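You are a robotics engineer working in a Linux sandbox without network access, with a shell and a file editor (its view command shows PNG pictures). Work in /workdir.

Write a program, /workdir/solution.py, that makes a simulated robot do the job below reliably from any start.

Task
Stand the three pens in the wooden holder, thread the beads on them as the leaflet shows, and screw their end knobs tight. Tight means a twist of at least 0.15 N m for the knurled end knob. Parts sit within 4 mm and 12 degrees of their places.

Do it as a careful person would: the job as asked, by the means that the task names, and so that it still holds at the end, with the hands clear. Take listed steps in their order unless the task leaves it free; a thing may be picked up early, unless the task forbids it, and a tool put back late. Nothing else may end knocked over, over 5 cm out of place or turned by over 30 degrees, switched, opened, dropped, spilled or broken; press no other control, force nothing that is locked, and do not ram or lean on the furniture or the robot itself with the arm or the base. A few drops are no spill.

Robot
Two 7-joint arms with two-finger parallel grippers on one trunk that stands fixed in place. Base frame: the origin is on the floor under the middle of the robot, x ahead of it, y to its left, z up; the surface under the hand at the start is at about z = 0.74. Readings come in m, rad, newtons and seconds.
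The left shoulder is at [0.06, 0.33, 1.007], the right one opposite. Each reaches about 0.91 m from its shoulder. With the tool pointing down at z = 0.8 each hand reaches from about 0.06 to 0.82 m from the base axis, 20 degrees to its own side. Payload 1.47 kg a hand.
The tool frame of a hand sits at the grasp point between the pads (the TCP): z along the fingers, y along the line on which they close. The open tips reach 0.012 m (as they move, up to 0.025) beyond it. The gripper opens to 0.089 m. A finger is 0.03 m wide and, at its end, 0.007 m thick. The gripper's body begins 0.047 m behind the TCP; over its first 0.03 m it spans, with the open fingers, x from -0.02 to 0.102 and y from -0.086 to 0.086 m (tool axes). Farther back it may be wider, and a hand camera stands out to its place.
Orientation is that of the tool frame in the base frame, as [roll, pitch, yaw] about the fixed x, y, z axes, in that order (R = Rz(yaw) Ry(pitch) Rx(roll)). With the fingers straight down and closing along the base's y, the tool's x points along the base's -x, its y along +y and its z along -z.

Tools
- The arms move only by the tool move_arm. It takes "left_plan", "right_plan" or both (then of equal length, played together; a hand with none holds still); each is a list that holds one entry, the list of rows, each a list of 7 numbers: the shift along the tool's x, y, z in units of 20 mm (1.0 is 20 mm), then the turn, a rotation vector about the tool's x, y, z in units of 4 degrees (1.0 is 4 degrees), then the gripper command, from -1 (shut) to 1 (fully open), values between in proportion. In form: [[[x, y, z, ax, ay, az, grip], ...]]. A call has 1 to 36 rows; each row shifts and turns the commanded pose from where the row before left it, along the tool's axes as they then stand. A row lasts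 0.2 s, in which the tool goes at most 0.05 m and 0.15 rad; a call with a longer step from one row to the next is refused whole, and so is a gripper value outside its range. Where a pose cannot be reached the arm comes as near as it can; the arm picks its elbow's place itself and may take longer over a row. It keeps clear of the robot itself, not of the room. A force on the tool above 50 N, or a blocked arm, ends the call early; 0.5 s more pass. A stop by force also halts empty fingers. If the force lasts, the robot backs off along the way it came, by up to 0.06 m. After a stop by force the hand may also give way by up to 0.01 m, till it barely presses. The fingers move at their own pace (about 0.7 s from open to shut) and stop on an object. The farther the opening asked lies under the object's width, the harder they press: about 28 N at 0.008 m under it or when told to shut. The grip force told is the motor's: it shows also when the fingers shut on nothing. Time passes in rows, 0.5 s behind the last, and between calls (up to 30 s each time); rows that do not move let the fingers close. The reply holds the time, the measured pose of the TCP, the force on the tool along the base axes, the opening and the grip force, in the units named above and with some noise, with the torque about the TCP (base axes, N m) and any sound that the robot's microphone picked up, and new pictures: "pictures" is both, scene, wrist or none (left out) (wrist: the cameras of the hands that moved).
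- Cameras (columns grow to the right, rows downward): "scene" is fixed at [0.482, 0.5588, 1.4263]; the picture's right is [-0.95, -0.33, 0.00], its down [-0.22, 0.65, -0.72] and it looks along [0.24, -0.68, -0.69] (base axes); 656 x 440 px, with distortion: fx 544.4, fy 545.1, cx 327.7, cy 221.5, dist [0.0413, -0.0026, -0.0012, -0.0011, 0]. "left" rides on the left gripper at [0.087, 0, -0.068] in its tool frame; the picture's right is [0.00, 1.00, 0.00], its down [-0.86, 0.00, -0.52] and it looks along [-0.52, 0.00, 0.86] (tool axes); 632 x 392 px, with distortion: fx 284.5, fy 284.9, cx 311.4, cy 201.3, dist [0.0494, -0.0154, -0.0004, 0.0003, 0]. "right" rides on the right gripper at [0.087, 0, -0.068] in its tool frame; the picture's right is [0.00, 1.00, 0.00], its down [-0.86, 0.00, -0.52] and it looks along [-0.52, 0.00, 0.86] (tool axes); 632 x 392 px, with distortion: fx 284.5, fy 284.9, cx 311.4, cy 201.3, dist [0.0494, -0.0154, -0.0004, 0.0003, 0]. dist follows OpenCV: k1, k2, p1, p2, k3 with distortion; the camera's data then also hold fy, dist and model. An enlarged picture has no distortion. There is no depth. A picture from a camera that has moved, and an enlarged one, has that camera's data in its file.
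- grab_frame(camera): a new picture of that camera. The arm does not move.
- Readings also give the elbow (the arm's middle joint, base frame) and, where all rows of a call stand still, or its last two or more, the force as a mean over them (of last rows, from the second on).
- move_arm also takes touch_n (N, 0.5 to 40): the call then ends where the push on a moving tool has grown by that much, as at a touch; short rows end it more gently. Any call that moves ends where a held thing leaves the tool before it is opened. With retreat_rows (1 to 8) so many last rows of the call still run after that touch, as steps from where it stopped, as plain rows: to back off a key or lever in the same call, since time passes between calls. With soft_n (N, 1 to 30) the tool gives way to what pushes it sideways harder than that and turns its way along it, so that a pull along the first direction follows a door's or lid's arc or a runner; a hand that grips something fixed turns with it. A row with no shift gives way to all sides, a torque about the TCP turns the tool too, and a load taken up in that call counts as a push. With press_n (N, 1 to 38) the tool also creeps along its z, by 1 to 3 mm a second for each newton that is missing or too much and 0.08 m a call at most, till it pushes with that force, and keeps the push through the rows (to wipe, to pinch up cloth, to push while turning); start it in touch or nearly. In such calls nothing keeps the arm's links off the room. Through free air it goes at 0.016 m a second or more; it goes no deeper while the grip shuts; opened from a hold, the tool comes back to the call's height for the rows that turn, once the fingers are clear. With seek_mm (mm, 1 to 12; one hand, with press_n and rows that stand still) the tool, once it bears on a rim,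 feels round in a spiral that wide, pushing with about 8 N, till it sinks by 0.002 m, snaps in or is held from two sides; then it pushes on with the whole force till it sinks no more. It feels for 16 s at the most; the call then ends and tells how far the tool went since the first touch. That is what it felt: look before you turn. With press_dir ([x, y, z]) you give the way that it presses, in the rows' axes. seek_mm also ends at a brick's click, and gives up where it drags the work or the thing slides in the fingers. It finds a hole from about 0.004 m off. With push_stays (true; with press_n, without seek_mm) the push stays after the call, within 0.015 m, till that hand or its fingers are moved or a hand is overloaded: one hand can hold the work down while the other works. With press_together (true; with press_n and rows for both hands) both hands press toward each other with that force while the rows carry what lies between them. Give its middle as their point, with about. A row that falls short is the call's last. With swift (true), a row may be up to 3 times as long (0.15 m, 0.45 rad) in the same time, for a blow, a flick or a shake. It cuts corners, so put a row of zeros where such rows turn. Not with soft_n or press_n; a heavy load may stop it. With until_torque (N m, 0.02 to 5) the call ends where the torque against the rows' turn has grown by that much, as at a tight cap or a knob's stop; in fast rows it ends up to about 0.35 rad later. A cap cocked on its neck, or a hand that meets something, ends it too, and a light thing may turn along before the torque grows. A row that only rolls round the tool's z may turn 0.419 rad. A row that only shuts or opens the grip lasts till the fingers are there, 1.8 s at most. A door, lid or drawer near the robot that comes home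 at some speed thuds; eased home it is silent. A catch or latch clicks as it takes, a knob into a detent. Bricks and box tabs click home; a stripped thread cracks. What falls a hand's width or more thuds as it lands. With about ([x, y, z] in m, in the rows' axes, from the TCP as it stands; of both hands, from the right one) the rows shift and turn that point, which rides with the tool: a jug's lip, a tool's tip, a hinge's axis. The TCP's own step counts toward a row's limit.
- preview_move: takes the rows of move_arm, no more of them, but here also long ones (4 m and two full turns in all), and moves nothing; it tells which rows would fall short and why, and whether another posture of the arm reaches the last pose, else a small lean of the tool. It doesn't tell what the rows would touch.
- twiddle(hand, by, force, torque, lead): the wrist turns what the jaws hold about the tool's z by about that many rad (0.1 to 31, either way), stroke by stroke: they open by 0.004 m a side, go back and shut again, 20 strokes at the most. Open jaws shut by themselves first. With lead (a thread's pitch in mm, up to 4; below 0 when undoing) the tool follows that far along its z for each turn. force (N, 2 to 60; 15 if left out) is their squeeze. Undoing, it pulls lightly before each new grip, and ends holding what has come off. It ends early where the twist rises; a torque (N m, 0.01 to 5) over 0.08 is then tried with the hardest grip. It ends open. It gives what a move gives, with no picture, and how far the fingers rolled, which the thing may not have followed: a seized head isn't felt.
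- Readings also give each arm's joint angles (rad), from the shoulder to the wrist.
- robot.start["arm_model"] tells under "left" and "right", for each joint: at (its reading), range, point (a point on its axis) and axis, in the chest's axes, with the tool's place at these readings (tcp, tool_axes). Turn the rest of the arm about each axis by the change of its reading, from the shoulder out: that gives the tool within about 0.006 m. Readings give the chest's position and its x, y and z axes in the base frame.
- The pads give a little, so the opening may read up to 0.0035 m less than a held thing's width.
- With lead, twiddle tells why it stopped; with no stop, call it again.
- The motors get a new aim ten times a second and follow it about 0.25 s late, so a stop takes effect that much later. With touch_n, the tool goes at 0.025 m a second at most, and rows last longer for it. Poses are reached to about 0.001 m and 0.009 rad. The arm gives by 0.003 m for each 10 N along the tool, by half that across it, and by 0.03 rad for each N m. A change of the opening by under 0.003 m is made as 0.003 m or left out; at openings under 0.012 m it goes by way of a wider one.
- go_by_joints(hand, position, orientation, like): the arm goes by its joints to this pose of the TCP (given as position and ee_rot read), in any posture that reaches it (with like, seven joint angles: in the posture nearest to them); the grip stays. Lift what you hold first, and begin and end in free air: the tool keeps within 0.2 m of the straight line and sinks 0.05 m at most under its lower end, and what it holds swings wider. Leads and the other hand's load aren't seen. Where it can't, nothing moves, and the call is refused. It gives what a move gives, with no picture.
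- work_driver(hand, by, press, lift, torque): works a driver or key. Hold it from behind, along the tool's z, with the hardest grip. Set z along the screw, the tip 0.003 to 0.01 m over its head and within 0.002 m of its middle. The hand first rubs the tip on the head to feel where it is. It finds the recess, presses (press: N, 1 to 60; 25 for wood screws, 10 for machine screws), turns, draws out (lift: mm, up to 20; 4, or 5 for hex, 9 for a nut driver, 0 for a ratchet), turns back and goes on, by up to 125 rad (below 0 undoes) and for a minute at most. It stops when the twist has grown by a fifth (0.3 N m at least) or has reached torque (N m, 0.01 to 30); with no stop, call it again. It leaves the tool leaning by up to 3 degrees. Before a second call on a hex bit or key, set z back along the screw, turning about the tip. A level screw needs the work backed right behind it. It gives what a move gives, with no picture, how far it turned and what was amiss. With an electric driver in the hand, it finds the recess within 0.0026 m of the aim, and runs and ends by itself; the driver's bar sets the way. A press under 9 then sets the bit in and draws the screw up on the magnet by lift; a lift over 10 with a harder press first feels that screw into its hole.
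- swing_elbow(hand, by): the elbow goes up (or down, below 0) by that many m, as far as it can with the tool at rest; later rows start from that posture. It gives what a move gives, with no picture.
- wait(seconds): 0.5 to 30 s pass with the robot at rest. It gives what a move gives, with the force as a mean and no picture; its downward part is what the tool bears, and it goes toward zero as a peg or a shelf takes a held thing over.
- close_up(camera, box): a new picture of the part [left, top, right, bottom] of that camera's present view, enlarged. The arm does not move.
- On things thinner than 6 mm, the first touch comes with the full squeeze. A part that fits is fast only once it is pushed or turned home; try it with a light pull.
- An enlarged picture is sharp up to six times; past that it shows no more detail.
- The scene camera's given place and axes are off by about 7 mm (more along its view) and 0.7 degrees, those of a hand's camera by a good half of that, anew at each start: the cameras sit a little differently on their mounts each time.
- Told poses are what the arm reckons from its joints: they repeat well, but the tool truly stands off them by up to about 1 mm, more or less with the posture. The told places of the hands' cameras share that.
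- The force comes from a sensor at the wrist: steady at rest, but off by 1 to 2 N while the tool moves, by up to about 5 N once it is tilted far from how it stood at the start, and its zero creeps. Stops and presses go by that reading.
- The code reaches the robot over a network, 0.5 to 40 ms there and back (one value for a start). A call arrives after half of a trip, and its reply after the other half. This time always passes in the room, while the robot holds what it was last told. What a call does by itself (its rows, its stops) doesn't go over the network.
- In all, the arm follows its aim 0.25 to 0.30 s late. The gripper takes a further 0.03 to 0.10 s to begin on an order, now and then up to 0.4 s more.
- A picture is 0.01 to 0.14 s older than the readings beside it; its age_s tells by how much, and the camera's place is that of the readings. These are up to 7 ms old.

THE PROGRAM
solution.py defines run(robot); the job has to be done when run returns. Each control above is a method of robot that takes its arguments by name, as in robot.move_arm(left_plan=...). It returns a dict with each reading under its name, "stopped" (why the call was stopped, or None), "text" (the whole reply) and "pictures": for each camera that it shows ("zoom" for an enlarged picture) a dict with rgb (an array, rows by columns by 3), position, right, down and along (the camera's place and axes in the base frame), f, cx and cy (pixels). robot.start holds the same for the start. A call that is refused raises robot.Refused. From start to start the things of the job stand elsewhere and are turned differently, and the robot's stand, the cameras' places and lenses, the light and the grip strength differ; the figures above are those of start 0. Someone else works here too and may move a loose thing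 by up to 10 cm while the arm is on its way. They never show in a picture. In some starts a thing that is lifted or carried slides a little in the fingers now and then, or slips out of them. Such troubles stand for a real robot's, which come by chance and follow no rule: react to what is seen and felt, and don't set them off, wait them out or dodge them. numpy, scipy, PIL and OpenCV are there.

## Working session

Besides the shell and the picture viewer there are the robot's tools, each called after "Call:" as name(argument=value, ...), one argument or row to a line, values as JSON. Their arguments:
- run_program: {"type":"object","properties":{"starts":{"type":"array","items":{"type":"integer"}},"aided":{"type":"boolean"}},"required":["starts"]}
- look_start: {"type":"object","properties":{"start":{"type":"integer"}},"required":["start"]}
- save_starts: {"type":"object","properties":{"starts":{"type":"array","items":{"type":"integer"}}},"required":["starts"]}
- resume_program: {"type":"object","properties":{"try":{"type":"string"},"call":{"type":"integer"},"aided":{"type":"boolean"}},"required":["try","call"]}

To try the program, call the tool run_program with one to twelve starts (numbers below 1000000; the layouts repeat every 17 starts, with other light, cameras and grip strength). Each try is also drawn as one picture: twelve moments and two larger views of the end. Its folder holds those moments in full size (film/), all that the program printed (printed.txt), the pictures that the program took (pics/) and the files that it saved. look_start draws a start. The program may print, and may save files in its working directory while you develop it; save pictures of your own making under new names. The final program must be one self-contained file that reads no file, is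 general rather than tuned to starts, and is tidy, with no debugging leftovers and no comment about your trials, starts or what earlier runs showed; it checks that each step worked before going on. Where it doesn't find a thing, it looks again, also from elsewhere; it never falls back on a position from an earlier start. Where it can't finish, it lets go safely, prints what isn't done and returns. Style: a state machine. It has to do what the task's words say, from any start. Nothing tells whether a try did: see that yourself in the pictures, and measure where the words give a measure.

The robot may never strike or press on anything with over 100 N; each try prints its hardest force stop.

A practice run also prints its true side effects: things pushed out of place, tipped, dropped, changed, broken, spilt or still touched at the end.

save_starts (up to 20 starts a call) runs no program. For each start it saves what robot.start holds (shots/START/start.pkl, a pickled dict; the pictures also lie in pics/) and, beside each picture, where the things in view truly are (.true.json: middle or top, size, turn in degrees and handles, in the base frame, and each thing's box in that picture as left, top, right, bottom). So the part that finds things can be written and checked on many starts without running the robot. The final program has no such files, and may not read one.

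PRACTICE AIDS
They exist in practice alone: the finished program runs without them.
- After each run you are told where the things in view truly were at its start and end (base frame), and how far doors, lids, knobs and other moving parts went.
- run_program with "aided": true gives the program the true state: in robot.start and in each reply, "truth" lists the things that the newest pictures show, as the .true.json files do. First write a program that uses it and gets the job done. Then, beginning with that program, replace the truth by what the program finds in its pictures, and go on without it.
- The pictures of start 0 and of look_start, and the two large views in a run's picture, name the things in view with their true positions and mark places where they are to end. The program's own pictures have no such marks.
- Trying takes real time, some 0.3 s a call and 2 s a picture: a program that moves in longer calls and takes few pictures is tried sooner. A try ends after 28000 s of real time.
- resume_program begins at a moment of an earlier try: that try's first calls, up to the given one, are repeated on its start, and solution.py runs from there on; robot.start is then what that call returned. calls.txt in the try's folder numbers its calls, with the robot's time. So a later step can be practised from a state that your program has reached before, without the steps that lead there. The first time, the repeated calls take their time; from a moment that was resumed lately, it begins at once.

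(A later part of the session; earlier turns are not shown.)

```bash
cd /workdir; cat dev/p6_bench.py
```

```text
# ------------------------------------------------------------------ the leaflet

BEAD_LAYERS = ((ROUND, 'round', ('white', 'orange', 'green')),
               (FLOWER, 'flower', ('red', 'white', 'yellow')),
               (ROUND, 'round', ('yellow', 'blue', 'pink')))
ROD_TOP = PEN_SEATED + PEN_LENGTH
STACK_FOOT = PEN_SEATED + COLLAR_TOP
THREAD_PITCH = 0.5 * MM
THREAD_TRAVEL = 3 * MM      # from where a knob's thread takes to where it meets the beads


class Part:
    """One step of the leaflet: what goes into or onto which hole. A pen has no shape or layer."""

    def __init__(self, name, colour, hole, shape=None, layer=None):
        self.name, self.colour, self.hole, self.shape, self.layer = name, colour, hole, shape, layer
        self.pose = None            # where it was last seen lying
        self.view = None            # and the picture of that
        self.near = None            # where to look for it first
        self.tried = []             # azimuths from which it could not be taken
        self.misses = 0             # how often it has missed its rod
        self.turned = 0.0           # how far a knob has been run down
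        self.placed = False
        self.done = False

    @property
    def seat(self):
        """The height of a threaded part's middle."""
        return STACK_FOOT + (self.layer + 0.5) * PART_HEIGHT

    @property
    def proud(self):
        """How far a knob still is above that."""
        return max(0.0, THREAD_TRAVEL - THREAD_PITCH * self.turned / (2 * np.pi)) if self.shape is KNOB else 0.0


def leaflet_steps():
    pens = list(zip(HOLES, PEN_COLOURS))
    parts = [Part(f'{colour} pen', colour, hole) for hole, colour in pens]
    for layer, (shape, kind, colours) in enumerate(BEAD_LAYERS):
        parts += [Part(f'{colour} {kind} bead', colour, hole, shape, layer) for hole, colour in zip(HOLES, colours)]
    return parts + [Part(f'knob of the {colour} pen', 'grey', hole, KNOB, 3) for hole, colour in pens]


# ------------------------------------------------------------------ the bench

WORK_SPOT = upright([0.415, 0.02, HOLDER_TOP], 16 * DEG)
LOW_TRAVEL = TABLE + 0.065
GRIP_DEPTH = 18 * MM        # how far past the TCP a bead's or knob's middle is held
OVERHEAD = 0.062            # with the hand this far back, its camera looks almost straight down on a thing
PARKED_JOINTS = (0.0, -0.1, 0.0, 2.1, 0.0, 1.0, -0.4)
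PLAY = 5 * MM               # between an open finger and the thing
PICK_PLAY = 3 * MM          # and where a neighbour may be near


class Bench:
    """What the robot knows of the table, and how its hands look at it and get about on it."""

    def __init__(self, robot):
        self.left, self.right = self.hands = Hand(robot, 'left'), Hand(robot, 'right')
        self.hand = self.left
        self.parts = leaflet_steps()
        self.holder = None
        self.holder_lost = False

    def other(self, hand):
        return self.left if hand is self.right else self.right

    @property
    def row(self):
        """The direction of the holder's row of holes, away from the robot."""
        return wrap(bearing(self.holder.R[:, 0]), np.pi)

    def on_axis(self, part, z):
        return at_height(self.holder(HOLES[part.hole]), z)

    # ---- getting about

    def obstacles(self):
        """Points (x, y, z, radius) that cover the holder and what stands in it."""
        grid = np.mgrid[-85:86:10, -37.5:38:12.5, -30:1:15].reshape(3, -1).T * MM
        points = [np.c_[self.holder(grid), np.zeros(len(grid))]]
        for part in self.parts:
            if part.placed and part.shape:
                points.append([[*self.on_axis(part, part.seat), part.shape.radius]])
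            elif part.placed:
                points.append([[*self.on_axis(part, z), 8 * MM if z < STACK_FOOT - 5 * MM else 3 * MM]
                               for z in np.arange(HOLDER_TOP, ROD_TOP, 5 * MM)])
        return np.vstack(points)

    def use(self, hand):
        """Let that hand work, with the other one out of its way."""
        self.park(self.other(hand))
        self.hand = hand

    def park(self, hand):
        """Bring the hand aside by its joints, which keeps the elbow from swinging out."""
        spot = Pose([0.55, 0.3 * hand.side, 0.99], tool_axes(-25 * DEG * hand.side, 10 * DEG))
        if norm(hand.aim.p - spot.p) > 0.02:
            hand.rise(spot.p[2])
            hand.unwind()
            if not hand.swing_to(spot, PARKED_JOINTS):
                hand.roll(hand.side * hand.read('joint angles')[6])
                self.travel(hand, spot)

    def travel(self, hand, target, floor=LOW_TRAVEL):
        """Go to the pose by the lowest way that keeps clear of the holder and the pens."""
        if target is None:
            raise Trouble('the place is out of reach')
        hand.lift_elbow()
        obstacles = self.obstacles() if self.holder else None
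        for z in np.arange(floor, 0.98, 0.015):
            stops = hand.raised(hand.aim, z), hand.raised(target, z), target
            if obstacles is None:
                break
            gaps = [hand.clearance(pose, obstacles) for pose in hand.path(stops, 0.012)]
            if min(gaps) >= min(gaps[0], gaps[-1], 0.022) - MM:
                break
        if abs(target.p[1]) > 0.38:
            hand.go(*stops, touch_n=10)     # so far out, a wall or a basket may be in the way
        else:
            hand.go(*stops)

    def come_sideways(self, hand, point, azimuth):
        """Go to the point with the fingers down, then raise them halfway towards the azimuth.

        Turning first and raising afterwards leaves the wrist above the hand, clear of the table.
        """
        self.travel(hand, Pose(point, tool_axes(azimuth)))
        hand.lift_elbow(0.37)
        hand.go(Pose(point, tool_axes(azimuth, 45 * DEG)))
        hand.lift_elbow(0.41)

    def clear_spot(self, hand, wanted, size, shifts):
        """The pose nearest to the wanted one at which a patch of that size is bare table."""
        aside = 0.5 * hand.side if hand.held else 0.0
        self.travel(hand, hand.viewpoint(at_height(wanted.p, TABLE), 0.0, 0.34, aside, -0.22, 10 * DEG))
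        plan = Plan(hand.look(), TABLE, wanted.p - 0.22, wanted.p + 0.22, 2 * MM)
        busy = plan.edges() | ~plan.seen
        holder = plan.covered(np.vstack([holder_corners(self.holder, 0.02, z) for z in (0, -HOLDER_SIZE[2])]))
        busy = busy & ~holder if wanted is WORK_SPOT else busy | holder
        room = cv2.distanceTransform((~busy).astype(np.uint8), cv2.DIST_L2, 3) * plan.step
        patch = np.mgrid[-0.5:0.5:21j, -0.5:0.5:11j, 0:1].reshape(3, -1).T * [*size[:2], 0]

        def cost(shift):
            return norm(shift) + 20 * max(0.0, 0.014 - plan.at(room, wanted(patch) + shift).min())

        best = min((np.array([x, y, 0.0]) for x, y in itertools.product(*shifts)), key=cost)
        print('   spot', best, round(cost(best), 3), plan.at(room, wanted(patch) + best).min())  #DBG
        if plan.at(room, wanted(patch) + best).min() < 2 * MM:
            raise Trouble('there is no bare place on the table')
        return wanted.shifted(best)

    # ---- the holder

    def calibrate_on_holder(self, hand, azimuth):
        """Look at the holes from several sides to learn how the camera sits; gives the pictures."""
        hand.opening = 0.02
        views = []
        for turned, distance, right in ((0, 0.28, 0), (0, 0.17, 0.6), (0, 0.17, -0.6), (-80, 0.16, 0), (80, 0.16, 0)):
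            pose = hand.viewpoint(self.holder.p, azimuth + turned * DEG, distance, right)
            if pose:
                self.travel(hand, pose)
                views.append(hand.look(self.holder.p, 0.14))
        found = calibrate(views, self.holder)
        print('   calibration', hand.name, len(views), found and (found[0].p / MM, rotvec(found[0].R) / DEG, found[1].p, round(found[2] / MM, 2)))  #DBG
        if found is None or found[2] > 0.5 * MM:
            raise Trouble('the holes of the holder were not seen well')
        hand.fix, holder, _ = found
        self.holder = upright(at_height(holder.p, HOLDER_TOP), bearing(holder.R[:, 0]))
        for view in views:
            view.pose = view.told * hand.fix
        return views

    def accept_holder(self, holder):
        """Take the new pose, keeping which end is which; gives how far the holder has moved."""
        before = self.holder or holder
        if holder.R[:, 0] @ before.R[:, 0] < 0:
            holder = holder * upright([0, 0, 0], np.pi)
        self.holder = holder
        return holder_shift(holder, before)

    def track_holder(self, hand, allowed=8 * MM):
        """Bring the holder's pose up to date from where the hand is."""
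        holder = follow_holder(hand.look(), self.holder)
        if holder is None:
            self.holder_lost = True
            raise Trouble('the holder is not where it was')
        moved = self.accept_holder(holder)
        if moved > 1.5 * MM: print('   holder moved', round(moved / MM, 1))  #DBG
        if moved > allowed:
            raise Trouble('the holder was moved')

    def holder_is_handy(self):
        off = np.abs(self.holder.p - WORK_SPOT.p)
        return off[0] < 0.05 and off[1] < 0.1 and abs(self.row - bearing(WORK_SPOT.R[:, 0])) < 8 * DEG

    def plan_carry(self, spot):
        """The easiest hand, grip (in the holder's axes) and end pose to bring the holder to the spot."""
        plans = []
        for hand, end, pitch, back, flip in itertools.product(
                self.hands, (0, np.pi), np.arange(0, 46, 15) * DEG, (0, 0.02, 0.04), (0, np.pi)):
            grip = Pose(-back * heading(end) - 7 * MM * UP, tool_axes(end, pitch))
            goal = spot * upright([0, 0, 0], flip)
            poses = [self.holder * grip, goal * grip]
            if all(hand.can_reach(pose.shifted(UP * lift)) for pose in poses for lift in (0, 0.06)):
                twists = [abs(hand.twist(pose)) for pose in poses]
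                cost = pitch + 25 * back + 5 * hand.stretch(poses[0]) + 0.15 * sum(np.square(twists))
                plans.append((cost, hand, grip, goal))
        if not plans:
            raise Trouble('the holder is out of reach')
        return min(plans, key=lambda plan: plan[0])[1:]

    # ---- finding parts

    def lookouts(self, part):
        """Hands and the points to look at: where the part should be, its tray, then the whole table."""
        hand = self.right if part.shape in (ROUND, FLOWER) else self.left
        if part.near is not None:
            x, y = np.clip(part.near[:2], (0.38, -0.32), (0.8, 0.32))
            for nearer in (0.0, 0.08):
                yield self.left if y > 0.05 else self.right if y < -0.05 else hand, np.array([x - nearer, y, TABLE])
        tray = 0.62 if part.shape else 0.7, 0.22
        for x, y in (tray, (0.5, 0.28), (0.36, 0.14), (0.68, 0.0), (0.5, 0.0), (0.78, 0.25)):
            for who in (hand, self.other(hand)):
                yield who, np.array([x, y * who.side, TABLE])

    def note_place(self, part):
        """Remember where the part lies, as the place to look first for it and for those of its tray."""
        part.near = part.pose.p if part.shape else part.pose([0, 0, 0.07])
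        for other in self.parts:
            if other.near is None and other.shape is KNOB:
                if not part.shape and other.hole == part.hole:
                    other.near = part.pose([0, 0, -0.035])
            elif other.near is None and bool(other.shape) == bool(part.shape):
                other.near = part.near

    def hidden_by_pens(self, eye, point):
        """Whether a standing pen or its beads are in front of that point."""
        tops = self.obstacles()
        tops = tops[tops[:, 3] > 0]
        aside = np.linalg.norm(np.cross(tops[:, :3] - eye, unit(point - eye)), axis=1)
        return bool(np.any(aside < tops[:, 3] + 2 * MM))

    def on_top_or_table(self, view, spot):
        """Where a part that shows at this spot of the table is: there, or on the holder in front of it."""
        on_top = view.on_level(view.project(spot), HOLDER_TOP + PART_HEIGHT / 2)
        return on_top if np.all(np.abs(self.holder.local(on_top)[:2]) < HOLDER_SIZE[:2] / 2) else spot

    def see_pen(self, hand, part):
        """Each pose at which the pen seems to lie, with the picture of it."""
        for middle, yaw in pen_spots(hand.look(), part.colour):
            if self.hidden_by_pens(hand.camera.p, middle) or not within_reach(middle):
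                continue
            view = hand.look(middle, 0.19)
            fit = max((fit_lying_pen(view, lying_pen(view.on_level(view.project(middle), z), yaw + half))
                       for half in (0, np.pi) for z in (PEN_ON_RAILS, TABLE + 7 * MM)), key=lambda fit: fit.share)
            if rod_contrast(view, end_for_end(fit.pose)) > rod_contrast(view, fit.pose):
                fit = fit_lying_pen(view, end_for_end(fit.pose))
            print('   candidate', middle, fit.pose.p, fit.pose.axis, rounded(fit.support), round(rod_contrast(view, fit.pose), 2))  #DBG
            if (fit.support.get('barrel', 0) > 0.5 and rod_contrast(view, fit.pose) > 0.08
                    and pen_colour(view, fit.pose) == part.colour):
                yield fit.pose, view

    def candidates(self, hand, part, around):
        if part.shape is KNOB:
            yield from filter(within_reach, outline_spots(hand.look(around, 0.15), KNOB))
        yield from likely_spots(hand.look(), part.colour)

    def see_turned(self, hand, part, around):
        """Each pose at which the bead or knob seems to lie, with the picture of it."""
        tried = []
        for spot in self.candidates(hand, part, around):
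            if self.hidden_by_pens(hand.camera.p, spot) or any(norm(spot - old) < 8 * MM for old in tried):
                continue
            tried.append(spot)
            view = hand.look(spot, 0.08)
            pose = identify(view, part.shape, self.on_top_or_table(view, spot))
            if pose and (part.shape is KNOB or colour_at(view, pose.p) == part.colour):
                yield part.shape.best_way_up(pose), view

    # ---- planning grasps

    def pen_grasp(self, hand, part, backwards=False):
        """The tool pose on a lying pen, or None. It leans so that the wrist is high once the pen is upright."""
        pen = part.pose
        on_rails = pen([0, 0, 0.05])[2] > PEN_ON_RAILS - 4 * MM and abs(pen.axis[2]) < 0.08 and len(part.tried) % 2 == 0
        along, depth, most = (55 * MM, 15 * MM, 12) if on_rails else (66 * MM, 20 * MM, 2)
        way = -pen.axis if backwards else pen.axis
        obstacles = self.obstacles()
        for lean in np.arange(most, -2, -1) * DEG:
            axes = tool_axes(bearing(way), np.arcsin(way[2]) - lean)
            grasp = Pose(pen([0, 0, along]) - axes[:, 2] * depth, axes)
            if hand.can_reach(grasp, 3 * MM) and hand.clearance(grasp, obstacles, 0.026) > 2 * MM:
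                return grasp
        return None

    def turned_grasp(self, hand, part):
        """The best tool pose on a bead or knob, or None. A toppled one is taken by the fingers' corners.

        Where no grasp suits the way it lies, any that gets it out into the open will do.
        """
        pose = part.pose
        around = hand.outward(pose.p) / 2 + np.arange(24) * 15 * DEG
        if pose.axis[2] > 0.9:
            azimuths = bearing(pose.R[:, 0]) + (18 + np.arange(10) * 36) * DEG if part.shape.petals else around
            ways = itertools.product(azimuths, (0.0, 9 * MM, -9 * MM), np.array([0, 10, -10, 20]) * DEG)
        elif pose.axis[2] < -0.9:
            ways = itertools.product(around, [-10 * MM], [0.0])
        else:
            ends = (1, -1) if part.shape is not KNOB and pose.axis[2] < 0.35 else (1,)
            ways = [(bearing(end * pose.axis), -10 * MM, 0.0) for end in ends]
        anyhow = itertools.product(around, (0.0, 10 * MM, -10 * MM), np.array([0, 15, -15, 30, -30]) * DEG)
        return self.best_grasp(hand, part, [(0.0, *way) for way in ways] + [(1.8, *way) for way in anyhow])

    def best_grasp(self, hand, part, ways):
        """Of these ways (drawback, azimuth, place across the fingers, pitch), the one with the most room."""
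        pose = part.pose
        half = part.shape.half_width(pose) + PICK_PLAY
        plan = Plan(part.view, pose.p[2], pose.p - 0.04, pose.p + 0.04, 0.5 * MM)
        busy = plan.things() & ~plan.covered(pose(1.25 * part.shape.surface[::23]))
        ends = np.array([[x, side * (half + y), FINGERTIP] for x in np.linspace(-17, 17, 19) * MM
                         for y in np.linspace(-1, 11, 7) * MM for side in (1, -1)])
        floor = pose(part.shape.surface)[:, 2].min() + 2.5 * MM
        obstacles, best = self.obstacles(), (np.inf, None)
        for cost, azimuth, aside, pitch in ways:
            axes = tool_axes(azimuth, pitch)
            grasp = Pose(pose.p - axes @ [aside, 0, GRIP_DEPTH], axes)
            lift = max(0.0, floor - grasp(ends)[:, 2].min())
            grasp = grasp * Pose([0, 0, -lift])
            cost += (0.25 * abs(wrap(azimuth - hand.outward(pose.p) / 2)) + 60 * abs(aside) + 4 * abs(pitch)
                     + 6 * np.sqrt(plan.at(busy, grasp(ends)).mean())
                     + 2 * sum(abs(wrap(azimuth - old, np.pi)) < 25 * DEG for old in part.tried))
            if (cost < best[0] and lift < 4.5 * MM and hand.can_reach(grasp)
                    and min(hand.clearance(grasp.shifted(UP * z), obstacles, 2 * half) for z in (0, 0.025)) > 1.5 * MM):
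                best = cost, grasp
        return best[1]

    def grasp_for(self, hand, part):
        if part.shape:
            return self.turned_grasp(hand, part)
        return self.pen_grasp(hand, part) or self.pen_grasp(hand, part, backwards=True)

    # ---- measuring

    def refit_pen(self, hand, part):
        view = hand.look(part.pose([0, 0, 0.065]), 0.15)
        fit = fit_lying_pen(view, part.pose)
        if fit.share < 0.8:
            fit = max(fit, fit_slanted_pen([part.view, view], part.pose), key=lambda fit: fit.share)
        print('   pen', round(fit.share, 2), fit.pose.axis, (fit.pose.p - part.pose.p) / MM, rounded(fit.support))  #DBG
        other_way = rod_contrast(view, end_for_end(fit.pose)) > rod_contrast(view, fit.pose)
        if fit.support.get('barrel', 0) < 0.5 or other_way:
            raise Trouble(f'the {part.name} is not where it was')
        part.pose = fit.pose

    def refit_turned(self, hand, part, earlier=None):
        """Bring a lying part's pose up to date, with an earlier picture for its height; gives the picture."""
        view = hand.look(part.pose.p, 0.04)
        standing = part.pose.axis[2] > 0.9
        orientations = [part.pose.R] + ([] if standing or earlier else part.shape.toppled())
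        fit = fit_resting(view, part.shape, part.pose.p, orientations, 4 * MM if earlier else 8 * MM)
        print('   part', (fit.pose.p - part.pose.p) / MM, fit.pose.p / MM, fit.pose.axis, round(fit.match, 2))  #DBG
        if fit.match < 0.4:
            raise Trouble(f'the {part.name} is not where it was')
        if earlier:
            unsure = spread(2, 2, 2, 0.2 if standing else 5, 5 if part.shape.petals else 0.01)
            fit = Fit([earlier, view], part.shape, fit.pose, unsure, behind_fingers, reaches=(12, 7, 4, 3, 2))
        part.pose = upright(fit.pose.p, bearing(fit.pose.R[:, 0])) if standing else part.shape.best_way_up(fit.pose)
        return view

    def measure_pen(self, hand, part):
        """Bring up to date how the pen lies in the fingers."""
        view = hand.look()
        was = view.tool * hand.held
        rolled = np.interp(hand.width / MM, (12.0, 12.9, 13.4), (30, 20, 0)) * DEG
        start, _ = search(view, pen_outline, was * upright([0, 0, 0], rolled), spread(3, 0.5, 6, 0.01, 0.01), 12 * MM,
                          behind_fingers)
        unsure = [2 * MM, MM, 5 * MM, 0.5 * DEG, 5 * DEG, 2 * DEG]
        fit = Fit([view], pen_outline, start, unsure, behind_fingers, reaches=(10, 7, 4, 3, 2))
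        d = was.inverse() * fit.pose  #DBG
        print('   held pen', d.p / MM, rotvec(d.R) / DEG, rounded(fit.support), hand.width)  #DBG
        if fit.share < 0.55 or not hand.holding:
            hand.unsure = True
            raise Trouble(f'the {part.name} has slid in the fingers')
        held = view.tool.inverse() * fit.pose
        hand.held = Pose(held.p, frame_along(held.axis, [0, 0, -1]))

    def measure_turned(self, hand, part):
        """Bring up to date how the bead or knob sits in the fingers."""
        view = hand.look(hand.pose(hand.held.p), 0.04)
        fit = fit_held(view, part.shape, view.tool * hand.held)
        held = view.tool.inverse() * fit.pose
        print('   held', held.p / MM, hand.held.p / MM, held.axis, round(fit.match, 2), hand.width)  #DBG
        if fit.match < 0.4 or not hand.holding:
            hand.unsure = True
            raise Trouble(f'the {part.name} has slid in the fingers')
        # One picture tells the direction well and the distance poorly, so the least slide is assumed.
        ray = unit(held.p - view.tool.local(view.eye))
        slid = (held.p - hand.held.p) * [1, 0, 1]
        doubt = 1 / (1 + (0.3 + norm(np.cross(slid, ray)) / MM) ** 2)
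        tilted = angle_between(held.axis, hand.held.axis) > 3.5 * DEG
        hand.held = Pose(held.p - doubt * (slid @ ray) * ray, held.R if tilted else hand.held.R)

    def see_rod(self, hand, part):
        """Where the top of the part's rod is."""
        guess = upright(self.on_axis(part, ROD_TOP))
        view = hand.look(guess.p, 0.03)

        def outline(eye):
            return rod_outline(eye, min(ROD_TOP - part.seat + PART_HEIGHT / 2, 15 * MM))

        pose, _ = search(view, outline, guess, spread(3, 3, 0.01, 0.01, 0.01), 7 * MM)
        fit = Fit([view], outline, pose, spread(1, 1, 0.1, 1, 0.01), reaches=(4, 3, 2))
        print('   rod', (fit.pose.p - guess.p) / MM, rounded(fit.support))  #DBG
        if fit.share < 0.66:
            raise Trouble('the rod is not in sight')
        return fit.pose.p

    def off_the_beads(self, hand, part):
        """How far the held knob is from the axis of the bead beneath it."""
        beneath = at_height(hand.pose(hand.held.p), part.seat - PART_HEIGHT)
        view = hand.look(beneath, 0.045)
        fit = fit_resting(view, ROUND, beneath, ROUND.standing(), 6 * MM)
        print('   beneath', (view.on_level(view.project(fit.pose.p), beneath[2]) - beneath) / MM, rounded(fit.support))  #DBG
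        return norm(view.on_level(view.project(fit.pose.p), beneath[2]) - beneath)

    def see_standing(self, hand, part):
        """Whether a pen stands home in the part's hole, and not on its rim."""
        pen = Pose(self.on_axis(part, PEN_SEATED), self.holder.R)
        view = hand.look(pen([0, 0, 0.085]), 0.13)
        home, caught = (fit_standing_pen(view, pen.shifted(UP * z)) for z in (0.0, ON_RIM))
        print('   standing', (home.pose.p - pen.p) / MM, rounded(home.support), (caught.pose.p - pen.p) / MM, rounded(caught.support))  #DBG
        collar = home.support.get('collar', 0)
        return home.support.get('barrel', 0) > 0.55 and collar > max(0.55, caught.support.get('collar', 0))

    def see_threaded(self, hand, part):
        """The pose of the bead or knob on its rod, or None. In doubt the hand looks from further sides."""
        seat = self.on_axis(part, part.seat + part.proud)
        aside = np.copysign(70 * DEG, hand.twist(hand.aim))
        for angle in (0.0, aside, aside):
            hand.roll(angle)
            fit = fit_resting(hand.look(seat, 0.045), part.shape, seat, part.shape.standing(), 6 * MM)
            print('   threaded', (fit.pose.p - seat) / MM, round(fit.match, 2), rounded(fit.support))  #DBG
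            if fit.match > 0.45 and norm(fit.pose.p - seat) < 8 * MM:
                return fit.pose
        return None
```

```bash
cd /workdir; cat dev/p3_holder.py; sed -n 1,70p runs/037_start1000/calls.txt | cut -c1-160
```

```text
# ------------------------------------------------------------------ the holder
# Its pose is the middle of its top, with x along the row of holes.

TABLE = 0.74
HOLDER_SIZE = np.array([170, 75, 42]) * MM
HOLDER_TOP = TABLE + HOLDER_SIZE[2]
HOLES = {k: np.array([k * 56 * MM, 0.0, -1.2 * MM]) for k in (-1, 0, 1)}
DESK = np.array([0.28, -0.56]), np.array([0.95, 0.55])      # the part of the room that is mapped

TINTS = {'table': (0.0, 0.0), 'wood': (0.19, 0.28), 'grey': (-0.1, -0.21), 'white': (-0.06, -0.15),
         'pink': (0.5, -0.14), 'teal': (-1.2, -0.62), 'purple': (0.34, -0.67), 'red': (1.1, 0.26),
         'orange': (0.52, 0.81), 'yellow': (0.12, 1.15), 'green': (-0.7, 0.17), 'blue': (-0.62, -0.82)}


def likeness(tint, colour):
    """From 0 to 1: how much these tints look like that colour, in light or in shade."""
    wanted = np.array(TINTS[colour], np.float32)
    size = norm(wanted)
    stronger = tint[..., 1:] @ wanted / size - size
    aside = tint[..., 1:] @ wanted[::-1].dot([[1, 0], [0, -1]]).astype(np.float32) / size
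    like = np.exp(-0.5 * (stronger / (0.03 + 0.3 * size)) ** 2 - 0.5 * (aside / (0.04 + 0.11 * size)) ** 2)
    return (like * (tint[..., 0] > (-0.7 if colour == 'white' else -1.7))).astype(np.float32)


def hole_outline(eye):
    corners = hexagon(12.4 * MM)
    return [line('hole', 0.85 * corners[i - 1] + 0.15 * corners[i], 0.15 * corners[i - 1] + 0.85 * corners[i], 4)
            for i in range(6)]


def holder_outline(eye):
    x, y, _ = HOLDER_SIZE / 2
    edges = []
    for sign in (1, -1):
        edges.append(line('side', [sign * (8 * MM - x), sign * y, 0], [sign * (x - 8 * MM), sign * y, 0], 30))
        edges.append(line('end', [sign * x, sign * (y - 8 * MM), 0], [sign * x, sign * (8 * MM - y), 0], 20))
    return edges


def holder_corners(holder, grow=0.0, z=0.0):
    x, y, _ = HOLDER_SIZE / 2 + grow
    return holder([[x, y, z], [-x, y, z], [-x, -y, z], [x, -y, z]])


def holder_shift(a, b):
    return np.abs(holder_corners(a) - holder_corners(b)).max()


def wood_ends_at(view, holder):
    """Whether there is wood just inside each edge of the top that shows, and none just beyond it."""
    eye = holder.local(view.eye)
    for _, points, tangents in holder_outline(eye):
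        out = np.cross(UP, tangents[0]) * np.sign(np.cross(UP, tangents[0]) @ points[0])
        beyond = [(6 * MM, False)] if (eye - points[0]) @ out < 0 else []
        for offset, wanted in [(-5 * MM, True)] + beyond:
            colours = view.colours(holder(points + offset * out))
            if len(colours) > 5 and ((likeness(view.tint(colours), 'wood') > 0.25).mean() > 0.3) != wanted:
                return False
    return True


def settle_holder(view, holder, reaches):
    """How well the edges of the holder's top are found near that pose, and the pose that fits them."""
    fit = Fit([view], holder_outline, holder, spread(5, 5, 0.3, 0.05, 4), behind_fingers, reaches=reaches)
    support = min(fit.support.get('side', 0), fit.support.get('end', 0)) * (fit.count > 33)
    return support, upright(at_height(fit.pose.p, HOLDER_TOP), bearing(fit.pose.R[:, 0]))


def fit_holder(view, holder, turns, slides=(0,)):
    """The holder's pose from the edges of its top, or None if it is not about there."""
    best = 0.45, None
    for degrees, slide in itertools.product(turns, slides):
        pose, _ = search(view, holder_outline, holder * upright([slide, 0, 0], degrees * DEG),
                         spread(8, 8, 0.01, 0.01, 0.1), 15 * MM, behind_fingers)
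        support, pose = settle_holder(view, pose, (10, 7, 4, 3, 2))
        if support > best[0] and wood_ends_at(view, pose):
            best = support, pose
    return best[1]


def follow_holder(view, holder):
    """The holder's pose if it is about where it was, else wherever the picture shows it, or None."""
    support, pose = max((settle_holder(view, holder, (first, 3, 2)) for first in (3, 6)), key=lambda pair: pair[0])
    if support > 0.55 and holder_shift(pose, holder) < 3.5 * MM:
        return pose
    return fit_holder(view, holder, (0, 8, -8, 16, -16)) or spot_holder(view)


def spot_holder(view):
    """The holder's pose from the patch of wood colour, or None."""
    plan = Plan(view, HOLDER_TOP, *DESK, step=2 * MM)
    wood = (likeness(plan.tint, 'wood') > 0.25) & plan.seen
    vote = np.where(wood, 1.0, -0.6 * plan.seen).astype(np.float32)
    rough = plan.point(np.unravel_index(cv2.blur(vote, (35, 35)).argmax(), vote.shape)[::-1])
    shift = (view.eye - rough) * HOLDER_SIZE[2] / (view.eye[2] - TABLE)
    best = 0.0, None
    for yaw in np.arange(0, 180, 3) * DEG:
        top = holder_corners(upright([0, 0, 0], yaw))
        shape = polygon((141, 141), np.vstack([top, top + shift])[:, :2] / plan.step + 70)
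        score = cv2.filter2D(vote, -1, shape, borderType=cv2.BORDER_CONSTANT) / shape.sum()
        if score.max() > best[0]:
            best = score.max(), upright(plan.point(np.unravel_index(score.argmax(), score.shape)[::-1]), yaw)
    return fit_holder(view, best[1], (0, 7, -7), (0, 0.022, -0.022)) if best[0] > 0.25 else None


def sight_holes(view, holder):
    """The pixel of each empty hole that this view shows."""
    found = {}
    for k, hole in HOLES.items():
        pose, _ = search(view, hole_outline, holder * Pose(hole), spread(9, 9, 0.01, 0.01, 0.01), 20 * MM,
                         behind_fingers)
        fit = Fit([view], hole_outline, pose, spread(2, 2, 15, 0.01, 5), behind_fingers, reaches=(4, 3, 2))
        if fit.share > 0.7 and fit.count == 24:
            found[k] = view.project(fit.pose.p)
    return found


def calibrate(views, holder):
    """How the camera sits on its mount, the holder's pose, and the miss that is left (m)."""
    sightings = [(view, HOLES[k], uv) for view in views for k, uv in sight_holes(view, holder).items()]
    if len(sightings) < 7:
        return None
    unsure = np.r_[spread(4, 4, 6, 0.5, 0.5), spread(20, 20, 0.7, 0.05, 10)]

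    def unpack(x):
        return Pose([0, 0, 0]).nudged((x * unsure)[:6]), holder.nudged((x * unsure)[6:])

    def misses(x):
        fix, pose = unpack(x)
        return np.concatenate([(view.pixels((view.told * fix).local(pose(hole))) - uv) / view.scale(pose.p)
                               for view, hole, uv in sightings])

    best = least_squares(lambda x: np.r_[misses(x) / (0.25 * MM), 0.7 * x], np.zeros(12), loss='soft_l1').x
    return (*unpack(best), float(np.percentile(np.abs(misses(best)), 80)))


def lettering(view, holder, side):
    """How much print there is on the long face at that side (1 or -1) of the holder."""
    x, z = np.meshgrid(np.arange(-60, 60, 0.5) * MM, np.arange(-34, -8, 0.5) * MM)
    face = holder(np.stack([x, np.full_like(x, side * HOLDER_SIZE[1] / 2), z], -1))
    tone = view.tint(sample(view.blurred(1.1), view.project(face)))[..., 0]
    ink = cv2.morphologyEx(cv2.GaussianBlur(tone, (0, 0), 1), cv2.MORPH_BLACKHAT, np.ones((1, 13), np.uint8))
    return float(np.percentile(ink, 95))
1 1.4 s move_arm
2 4.6 s go_by_joints
3 6.4 s move_arm
4 6.4 s grab_frame
5 8.0 s move_arm
6 9.5 s swing_elbow
7 12.9 s go_by_joints
8 14.7 s move_arm
9 14.7 s grab_frame
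10 15.7 s move_arm
11 17.5 s go_by_joints
12 19.6 s move_arm
13 19.7 s grab_frame
14 22.9 s move_arm
15 22.9 s grab_frame
16 26.1 s move_arm
17 26.2 s close_up
18 28.6 s move_arm
19 28.6 s close_up
20 31.2 s move_arm
21 31.2 s close_up
22 34.8 s move_arm
23 34.8 s close_up
24 40.8 s move_arm
25 40.8 s close_up
26 46.0 s move_arm
27 46.1 s grab_frame
28 47.1 s move_arm
29 49.5 s move_arm
30 51.0 s move_arm
31 53.0 s move_arm
32 56.3 s move_arm
33 58.6 s move_arm
34 59.6 s move_arm
35 61.4 s move_arm
36 61.4 s grab_frame
37 64.4 s move_arm
38 64.5 s close_up
39 66.9 s move_arm
40 66.9 s close_up
41 69.5 s move_arm
42 69.5 s close_up
43 73.1 s move_arm
44 73.1 s close_up
45 79.1 s move_arm
46 79.2 s close_up
47 82.1 s move_arm
48 83.5 s go_by_joints
49 86.9 s move_arm
50 86.9 s close_up
51 89.3 s move_arm
52 89.3 s close_up
53 91.9 s move_arm
54 92.0 s close_up
55 95.5 s move_arm
56 95.6 s close_up
57 96.7 s move_arm
58 97.6 s move_arm
59 100.4 s move_arm
60 102.6 s go_by_joints
61 105.3 s move_arm
62 105.4 s grab_frame
63 106.7 s move_arm
64 108.9 s go_by_joints
65 112.5 s move_arm
66 112.5 s grab_frame
67 113.8 s move_arm
68 116.1 s go_by_joints
69 119.0 s move_arm
70 119.1 s grab_frame
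```

```bash
cd /workdir; cat dev/p2_view.py
```

```text
# ------------------------------------------------------------------ pictures

CAMERA_MOUNT = Pose([0.087, 0.0, -0.068], frame_along([-0.517, 0.0, 0.856], [0.0, 1.0, 0.0]))
FINGER_HALF_WIDTH = 0.0165
FINGER_BLOCKS = ((-0.001, 0.010, -0.05, 0.026), (0.0, 0.016, -0.05, 0.006), (0.0, 0.05, -0.06, -0.018))
COLOUR_MIX = np.array([[0.33, 0.34, 0.33], [1.1, -1.1, 0.0], [0.45, 0.45, -0.9]], np.float32)


class View:
    """One picture. `fix` is the camera's true seat relative to its told place; `table` the table's colour."""

    def __init__(self, picture, fix=Pose([0, 0, 0]), mount=CAMERA_MOUNT, table=(100, 90, 70), opening=0.09):
        self.rgb = np.asarray(picture['rgb'])
        self.table = np.asarray(table, np.float32)
        self.opening = opening
        axes = np.column_stack([picture['right'], picture['down'], picture['along']])
        self.told = Pose(picture['position'], Rotation.from_matrix(axes).as_matrix())
        self.pose = self.told * fix
        self.tool = self.told * mount.inverse()
        self.focal = np.array([picture['f'], picture.get('fy', picture['f'])], float)
        self.centre = np.array([picture['cx'], picture['cy']], float)
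        self.dist = np.array(picture.get('dist', np.zeros(5)), float)
        self.size = np.array(self.rgb.shape[1::-1])
        self.floor = 0.12 * float(np.percentile(self.rgb[::4, ::4], 90)) + 2
        self._blurred, self._directions = {}, {}

    @property
    def eye(self):
        return self.pose.p

    def pixels(self, local):
        depth = np.maximum(local[..., 2], 1e-3)
        x = np.clip(local[..., 0] / depth, -2, 2)
        y = np.clip(local[..., 1] / depth, -2, 2)
        k1, k2, p1, p2, _ = self.dist
        r2 = x * x + y * y
        gain = 1 + k1 * r2 + k2 * r2 * r2
        u = x * gain + 2 * p1 * x * y + p2 * (r2 + 2 * x * x)
        v = y * gain + 2 * p2 * x * y + p1 * (r2 + 2 * y * y)
        return np.stack([u, v], -1) * self.focal + self.centre

    def project(self, points):
        return self.pixels(self.pose.local(points))

    def inside(self, uv, margin=2):
        return np.all((uv >= margin) & (uv <= self.size - 1 - margin), axis=-1)

    def ray(self, uv):
        uv = np.asarray(uv, float)
        local = np.r_[(uv - self.centre) / self.focal, 1.0]
        for _ in range(8):
            local[:2] += (uv - self.pixels(local)) / self.focal * 0.9
        return unit(self.pose.R @ local)

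    def on_level(self, uv, z):
        ray = self.ray(uv)
        return self.eye + ray * (z - self.eye[2]) / ray[2]

    def scale(self, point):
        """Pixels per metre at that point."""
        return self.focal[0] / max(self.pose.local(point)[2], 0.01)

    def blurred(self, blur):
        if blur not in self._blurred:
            self._blurred[blur] = cv2.GaussianBlur(self.rgb.astype(np.float32), (0, 0), blur)
        return self._blurred[blur]

    def tones(self, blur):
        """Log brightness and two log colour ratios."""
        return np.log(self.blurred(blur) + self.floor) @ COLOUR_MIX.T

    def directions(self, shrink):
        """For each pixel of a shrunk picture, the cosine and sine of twice its edge's angle; small if faint."""
        if shrink not in self._directions:
            tones = cv2.resize(self.tones(0.6 + 0.5 * shrink), None, fx=1 / shrink, fy=1 / shrink,
                               interpolation=cv2.INTER_AREA)
            gx, gy = cv2.Sobel(tones, cv2.CV_32F, 1, 0) / 8, cv2.Sobel(tones, cv2.CV_32F, 0, 1) / 8
            xx, yy, xy = (gx * gx).sum(-1), (gy * gy).sum(-1), (gx * gy).sum(-1)
            damp = xx + yy + 2 * np.median(xx + yy) + 1e-5
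            self._directions[shrink] = (xx - yy) / damp, 2 * xy / damp
        return self._directions[shrink]

    def colours(self, points):
        """The colours at those of the points that are in sight."""
        uv = self.project(points)
        return sample(self.blurred(1.1), uv[None])[0][self.inside(uv) & ~behind_fingers(self, points)]

    def tint(self, rgb):
        """The same three tones, counted from those of the table."""
        floor = 0.04 * self.table.mean()
        return np.log((rgb + floor) / (self.table + floor)) @ COLOUR_MIX.T


def sample(image, uv, border=cv2.BORDER_REPLICATE):
    uv = uv.astype(np.float32)
    return cv2.remap(image, uv[..., 0], uv[..., 1], cv2.INTER_LINEAR, borderMode=border)


def behind_fingers(view, points):
    """Which of the points the hand's own fingers hide."""
    eye, half = view.tool.local(view.eye), view.opening / 2
    rays = view.tool.local(points) - eye
    hidden = np.zeros(rays.shape[:-1], bool)
    for inner, outer, low, high in FINGER_BLOCKS:
        for side in (1, -1):
            a = (np.array([-FINGER_HALF_WIDTH, side * (half + inner), low]) - eye) / (rays + 1e-9)
            b = (np.array([FINGER_HALF_WIDTH, side * (half + outer), high]) - eye) / (rays + 1e-9)
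            enter, leave = np.minimum(a, b).max(-1), np.maximum(a, b).min(-1)
            hidden |= (enter < leave) & (enter < 1) & (leave > 0)
    return hidden


class Plan:
    """A picture redrawn as a map of the level plane at height z."""

    def __init__(self, view, z, low, high, step=MM):
        self.view, self.z, self.step = view, z, step
        self.low = np.array(low[:2], float)
        x, y = np.meshgrid(np.arange(low[0], high[0], step), np.arange(low[1], high[1], step))
        self.points = np.stack([x, y, np.full_like(x, z)], -1)
        self.uv = view.project(self.points)
        self.seen = view.inside(self.uv) & (view.pose.local(self.points)[..., 2] > 0.02)
        self.seen[self.seen] = ~behind_fingers(view, self.points[self.seen])
        blur = max(0.7, 0.4 * step * view.scale(view.on_level(view.size / 2, z)))
        self.tint = view.tint(sample(view.blurred(blur), self.uv))

    def point(self, column_row):
        return np.r_[self.low + np.asarray(column_row) * self.step, self.z]

    def cells(self, points):
        return (np.asarray(points)[..., :2] - self.low) / self.step

    def covered(self, points):
        """The cells that a body with these corner points hides."""
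        eye = self.view.eye
        rays = points - eye
        return polygon(self.seen.shape, self.cells(eye + rays * (self.z - eye[2]) / rays[:, 2:])) > 0

    def edges(self):
        """The cells in which something other than a bare surface shows."""
        tint = cv2.GaussianBlur(self.tint, (0, 0), 0.8)
        slope = np.sqrt((cv2.Sobel(tint, cv2.CV_32F, 1, 0) ** 2 + cv2.Sobel(tint, cv2.CV_32F, 0, 1) ** 2).sum(-1)) / 8
        return (slope > 0.045) & self.seen

    def things(self):
        """The cells with sharp edges or a strong colour; the soft borders of shadows do not count."""
        tint = cv2.GaussianBlur(self.tint, (0, 0), 0.8)
        sharp = np.linalg.norm(tint - cv2.GaussianBlur(tint, (0, 0), 1.2), axis=-1) > 0.025
        busy = (sharp | (np.linalg.norm(tint[..., 1:], axis=-1) > 0.55)) & self.seen
        return cv2.morphologyEx(busy.astype(np.uint8), cv2.MORPH_CLOSE, np.ones((5, 5), np.uint8)) > 0

    def at(self, cell_map, points):
        return sample(cell_map.astype(np.float32), self.cells(points)[None], cv2.BORDER_CONSTANT)[0]


def polygon(shape, cells):
    mask = np.zeros(shape, np.float32)
    cv2.fillConvexPoly(mask, cv2.convexHull(np.round(cells * 8).astype(np.int32)), 1.0, cv2.LINE_8, 3)
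    return mask


# ------------------------------------------------------------------ outlines
# An outline is a list of edges in a part's own axes. An edge is (name, points, tangents).

def line(name, a, b, count):
    a, b = np.array(a, float), np.array(b, float)
    share = (np.arange(count)[:, None] + 0.5) / count
    return name, a + share * (b - a), np.tile(unit(b - a), (count, 1))


def ring(name, radius, z, count, start=0.0, span=2 * np.pi):
    a = start + span * (np.arange(count) + 0.5) / count
    points = np.column_stack([radius * np.cos(a), radius * np.sin(a), np.full(count, z)])
    return name, points, np.column_stack([-np.sin(a), np.cos(a), np.zeros(count)])


def flanks(name, radius, z0, z1, eye, count):
    """The two sides of a cylinder as seen from `eye`."""
    swing = np.arccos(min(radius / max(norm(eye[:2]), 1e-6), 1.0))
    sides = [radius * heading(bearing(eye) + sign * swing) for sign in (1, -1)]
    return [line(name, sides[0] + UP * z0, sides[0] + UP * z1, count),
            line(name, sides[1] + UP * z1, sides[1] + UP * z0, count)]


def hexagon(flats, z=0.0):
    return np.array([flats / np.sqrt(3) * heading((30 + 60 * k) * DEG) + UP * z for k in range(6)])


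class Trace:
    """A part's outline as it falls in one view."""

    def __init__(self, view, outline, pose, hidden=None):
        edges = [e for e in outline(pose.local(view.eye)) if len(e[1])]
        self.view = view
        names = np.concatenate([[e[0]] * len(e[1]) for e in edges])
        local = np.vstack([e[1] for e in edges])
        tangents = np.vstack([e[2] for e in edges])
        uv = view.project(pose(local))
        along = unit(view.project(pose(local + 0.1 * MM * tangents)) - uv)
        keep = view.inside(uv, 4)
        if hidden is not None:
            keep &= ~hidden(view, pose(local))
        self.names, self.local, self.uv, self.along = names[keep], local[keep], uv[keep], along[keep]
        self.across = self.along[:, ::-1] * [1, -1]

    def slopes(self, pose):
        """How each point's pixel moves with the six ways of nudging the pose."""
        return np.stack([(self.view.project(pose.nudged(step)(self.local)) - self.uv) / 1e-5
                         for step in 1e-5 * np.eye(6)], -1)

    def edges(self, reach, blur):
        """For each point the nearby edge: its offset in pixels and its strength."""
        offsets = np.arange(-reach - 1, reach + 1.01, 0.5)
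        lines = self.uv[:, None] + offsets[:, None] * self.across[:, None]
        image = self.view.blurred(blur)
        profile = np.mean([sample(image, lines + shift * blur * self.along[:, None])
                           for shift in (-3, -1.5, 0, 1.5, 3)], 0)
        profile = (profile / (profile.mean(1, keepdims=True) + self.view.floor)) @ COLOUR_MIX.T
        strength = np.linalg.norm(profile[:, 2:] - profile[:, :-2], axis=-1) * blur
        offsets = offsets[1:-1]
        left, mid, right = strength[:, :-2], strength[:, 1:-1], strength[:, 2:]
        worth = (mid > left) * (mid >= right) * mid / (mid + 0.03)
        worth = worth * np.exp(-0.5 * (offsets[1:-1] / (0.8 * reach)) ** 2)
        rows, best = np.arange(len(mid)), worth.argmax(1)
        a, b, c = left[rows, best], mid[rows, best], right[rows, best]
        fine = np.clip(0.25 * (a - c) / np.minimum(a - 2 * b + c, -1e-9), -0.5, 0.5)
        return offsets[1:-1][best] + fine, b * (worth[rows, best] > 0)

    def agreement(self):
        """For each point, how well the picture's edge runs along the outline: 0 on average in mere grain."""
        cos2, sin2 = (sample(part, self.uv[None])[0] for part in self.view.directions(1))
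        a, b = self.across.T
        return (a * a - b * b) * cos2 + 2 * a * b * sin2

    def match_map(self, reach, shrink):
        """How well the outline matches for each shift of it in the picture."""
        n = int(np.ceil(reach / shrink))
        cos2, sin2 = (np.pad(part, n + 1) for part in self.view.directions(shrink))
        total = np.zeros((2 * n + 1, 2 * n + 1), np.float32)
        cells = np.round((self.uv + 0.5) / shrink - 0.5).astype(int) + 1
        for (u, v), (a, b) in zip(cells, self.across):
            window = np.s_[v:v + 2 * n + 1, u:u + 2 * n + 1]
            total += np.float32(a * a - b * b) * cos2[window] + np.float32(2 * a * b) * sin2[window]
        return total / max(len(cells), 1), (np.arange(2 * n + 1) - n) * shrink


def search(view, outline, pose, spread, reach, hidden=None):
    """Slide the outline over the picture by up to `reach`; gives the best pose and its match."""
    trace = Trace(view, outline, pose, hidden)
    if len(trace.uv) < 8:
        return pose, 0.0
    pixels = reach * view.scale(pose(trace.local.mean(0)))
    total, shifts = trace.match_map(pixels, int(np.clip(round(view.scale(pose.p) * 0.15 * MM), 1, 3)))
    total -= 0.03 * (shifts[:, None] ** 2 + shifts ** 2) / pixels ** 2
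    row, column = np.unravel_index(total.argmax(), total.shape)
    slopes = trace.slopes(pose).reshape(-1, 6) * spread
    wanted = np.tile([shifts[column], shifts[row]], len(trace.uv))
    step = np.linalg.solve(slopes.T @ slopes + len(wanted) * 0.3 * np.eye(6), slopes.T @ wanted)
    return pose.nudged(step * spread), float(total.max())


class Fit:
    """A part's pose refined on the edges in one or more views.

    `spread` is how far the pose may be from `prior` in each of its six ways, and `support` the
    share of each named edge that was found where the fitted outline has it. `share` is that of
    the whole outline, `match` how well the picture's edges run along it, and `score` the sum of that.
    """

    def __init__(self, views, outline, pose, spread, hidden=None, prior=None, reaches=(7, 4, 3, 2)):
        prior = prior or pose
        spread = np.asarray(spread, float)
        self.pose, self.support, self.count = pose, {}, 0
        self.share = self.match = self.score = 0.0
        for reach in reaches:
            rows, offsets, weights, names = [], [], [], []
            for view in views:
                trace = Trace(view, outline, self.pose, hidden)
                if len(trace.uv):
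                    offset, strength = trace.edges(reach, 1.5 if reach > 4 else 1.1)
                    rows.append(np.einsum('ni,nij->nj', trace.across, trace.slopes(self.pose)))
                    offsets.append(offset)
                    weights.append(strength ** 2 / (strength ** 2 + 0.02 ** 2))
                    names.append(trace.names)
            if not rows:
                return
            rows, offsets = np.vstack(rows) * spread, np.concatenate(offsets)
            weights, names = np.concatenate(weights), np.concatenate(names)
            drift = self.pose.inverse() * prior
            pull = np.r_[drift.p, rotvec(drift.R)] / spread
            step = np.zeros(6)
            for width in (reach, 0.5 * reach, 0.3 * reach, 0.3 * reach, 0.3 * reach):
                w = weights / (1 + ((offsets - rows @ step) / width) ** 2) ** 2
                step = np.linalg.solve(rows.T @ (rows * w[:, None]) + np.eye(6), rows.T @ (offsets * w) + pull)
            self.pose = self.pose.nudged(step * spread)
        good = np.exp(-0.5 * (offsets - rows @ step) ** 2) * np.minimum(weights / 0.4, 1)
        self.count = len(good)
        self.support = {str(name): float(good[names == name].mean()) for name in set(names)}
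        self.share = float(good.mean())
        trace = Trace(views[-1], outline, self.pose, hidden)
        if len(trace.uv):
            self.match, self.score = float(trace.agreement().mean()), float(trace.agreement().sum())

    @property
    def merit(self):
        """For choosing between outlines of different length: a clean match counts for more than a long one."""
        return self.score * self.match ** 2


def spread(x, y, z, tilt, spin):
    """How unsure a pose is: millimetres along its axes, degrees of tilt and of spin."""
    return np.array([x * MM, y * MM, z * MM, tilt * DEG, tilt * DEG, spin * DEG])
```

```bash
cd /workdir; ls runs/037_start1000/pics | grep png | head -90 | tr '\n' ' '; sed -n 70,220p runs/037_start1000/calls.txt | awk '{printf "%s:%s ", $1, $4}'; cat dev/lib.py; cat runs/037_start1000/pics/063_zoom.json
```

```text
000_left.png 000_right.png 000_scene.png 005_left.png 011_right.png 016_right.png 018_right.png 021_zoom.png 023_zoom.png 026_zoom.png 028_zoom.png 031_zoom.png 034_right.png 045_right.png 048_zoom.png 050_zoom.png 053_zoom.png 055_zoom.png 058_zoom.png 063_zoom.png 065_zoom.png 068_zoom.png 070_zoom.png 078_right.png 083_left.png 088_right.png 090_zoom.png 092_zoom.png 095_zoom.png 097_zoom.png 100_zoom.png 105_zoom.png 107_zoom.png 109_zoom.png 112_zoom.png 119_right.png 123_left.png 128_right.png 130_zoom.png 132_zoom.png 135_zoom.png 137_zoom.png 140_zoom.png 144_zoom.png 147_zoom.png 149_zoom.png 151_zoom.png 158_right.png 162_left.png 167_right.png 169_zoom.png 171_zoom.png 174_zoom.png 176_zoom.png 178_zoom.png 183_zoom.png 185_zoom.png 187_zoom.png 190_zoom.png 196_right.png 201_left.png 205_right.png 207_zoom.png 209_zoom.png 211_zoom.png 214_zoom.png 216_zoom.png 220_zoom.png 223_zoom.png 225_zoom.png 227_zoom.png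 229_left.png 230_zoom.png 232_zoom.png 235_zoom.png 241_left.png 244_left.png 246_left.png 247_zoom.png 254_left.png 255_zoom.png 261_left.png 262_zoom.png 265_zoom.png 268_zoom.png 274_left.png 277_left.png 279_left.png 280_zoom.png 286_zoom.png 70:grab_frame 71:move_arm 72:close_up 73:move_arm 74:close_up 75:move_arm 76:close_up 77:move_arm 78:close_up 79:move_arm 80:close_up 81:move_arm 82:go_by_joints 83:move_arm 84:close_up 85:move_arm 86:close_up 87:move_arm 88:close_up 89:move_arm 90:close_up 91:move_arm 92:move_arm 93:move_arm 94:go_by_joints 95:move_arm 96:grab_frame 97:move_arm 98:go_by_joints 99:move_arm 100:grab_frame 101:move_arm 102:go_by_joints 103:move_arm 104:grab_frame 105:move_arm 106:close_up 107:move_arm 108:close_up 109:move_arm 110:close_up 111:move_arm 112:close_up 113:move_arm 114:close_up 115:move_arm 116:go_by_joints 117:move_arm 118:close_up 119:move_arm 120:close_up 121:move_arm 122:close_up 123:move_arm 124:close_up 125:move_arm 126:move_arm 127:go_by_joints 128:move_arm 129:move_arm 130:grab_frame 131:move_arm 132:go_by_joints 133:move_arm 134:grab_frame 135:move_arm 136:go_by_joints 137:move_arm 138:grab_frame 139:move_arm 140:close_up 141:move_arm 142:close_up 143:move_arm 144:close_up 145:move_arm 146:close_up 147:move_arm 148:close_up 149:move_arm 150:go_by_joints 151:move_arm 152:close_up 153:move_arm 154:close_up 155:move_arm 156:close_up 157:move_arm 158:close_up 159:move_arm 160:move_arm 161:go_by_joints 162:move_arm 163:move_arm 164:grab_frame 165:move_arm 166:go_by_joints 167:move_arm 168:grab_frame 169:move_arm 170:go_by_joints 171:move_arm 172:grab_frame 173:move_arm 174:close_up 175:move_arm 176:close_up 177:move_arm 178:close_up 179:move_arm 180:close_up 181:move_arm 182:close_up 183:move_arm 184:go_by_joints 185:move_arm 186:close_up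 187:move_arm 188:close_up 189:move_arm 190:close_up 191:move_arm 192:close_up 193:move_arm 194:grab_frame 195:close_up 196:move_arm 197:close_up 198:move_arm 199:move_arm 200:close_up 201:move_arm 202:move_arm 203:move_arm 204:move_arm 205:grab_frame 206:move_arm 207:swing_elbow 208:grab_frame 209:move_arm 210:grab_frame 211:close_up 212:move_arm 213:move_arm 214:move_arm 215:move_arm 216:move_arm 217:grab_frame 218:close_up 219:move_arm 220:move_arm import os,re
_parts=[f for f in sorted(os.listdir('/workdir/dev')) if re.match(r'p\d_.*\.py$',f)]
for _f in _parts: exec(compile(open('/workdir/dev/'+_f).read(),_f,'exec'))
exec(open('/workdir/dev/tools.py').read())
def load(run): return pickle.load(open(f'/workdir/runs/{run}/log.pkl','rb'))
def table_of(d,cam):
    e=[e for e in d['log'] if e['tag']=='survey' and e['cam']==cam][0]
    return np.median(View(e['pic']).colours(np.array([[x,y,0.74] for x in np.arange(0.40,0.5,0.01) for y in np.arange(-0.45,0.35,0.01)])),0)
def tpose(t): return upright(t['centre'],t['yaw']*DEG)
def rgb_of(e):
    r=e['pic']['rgb']; return r if r.ndim==3 else cv2.imdecode(r,1)
def PP(x): return x and Pose(*x)
def view_of(e): return View(dict(e['pic'],rgb=rgb_of(e)),PP(e['fix']),PP(e['mount']),e['table'],e['width'])

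def rounded(d): return {str(k):round(v,2) for k,v in sorted(d.items())}
{"position": [0.4852, 0.0375, 1.0634], "right": [0.2719, -0.9624, -0.0054], "down": [-0.8231, -0.2354, 0.5167], "along": [-0.4986, -0.1361, -0.8561], "f": 781.2, "cx": 317.1, "cy": 428.0, "age_s": 0.022}
```

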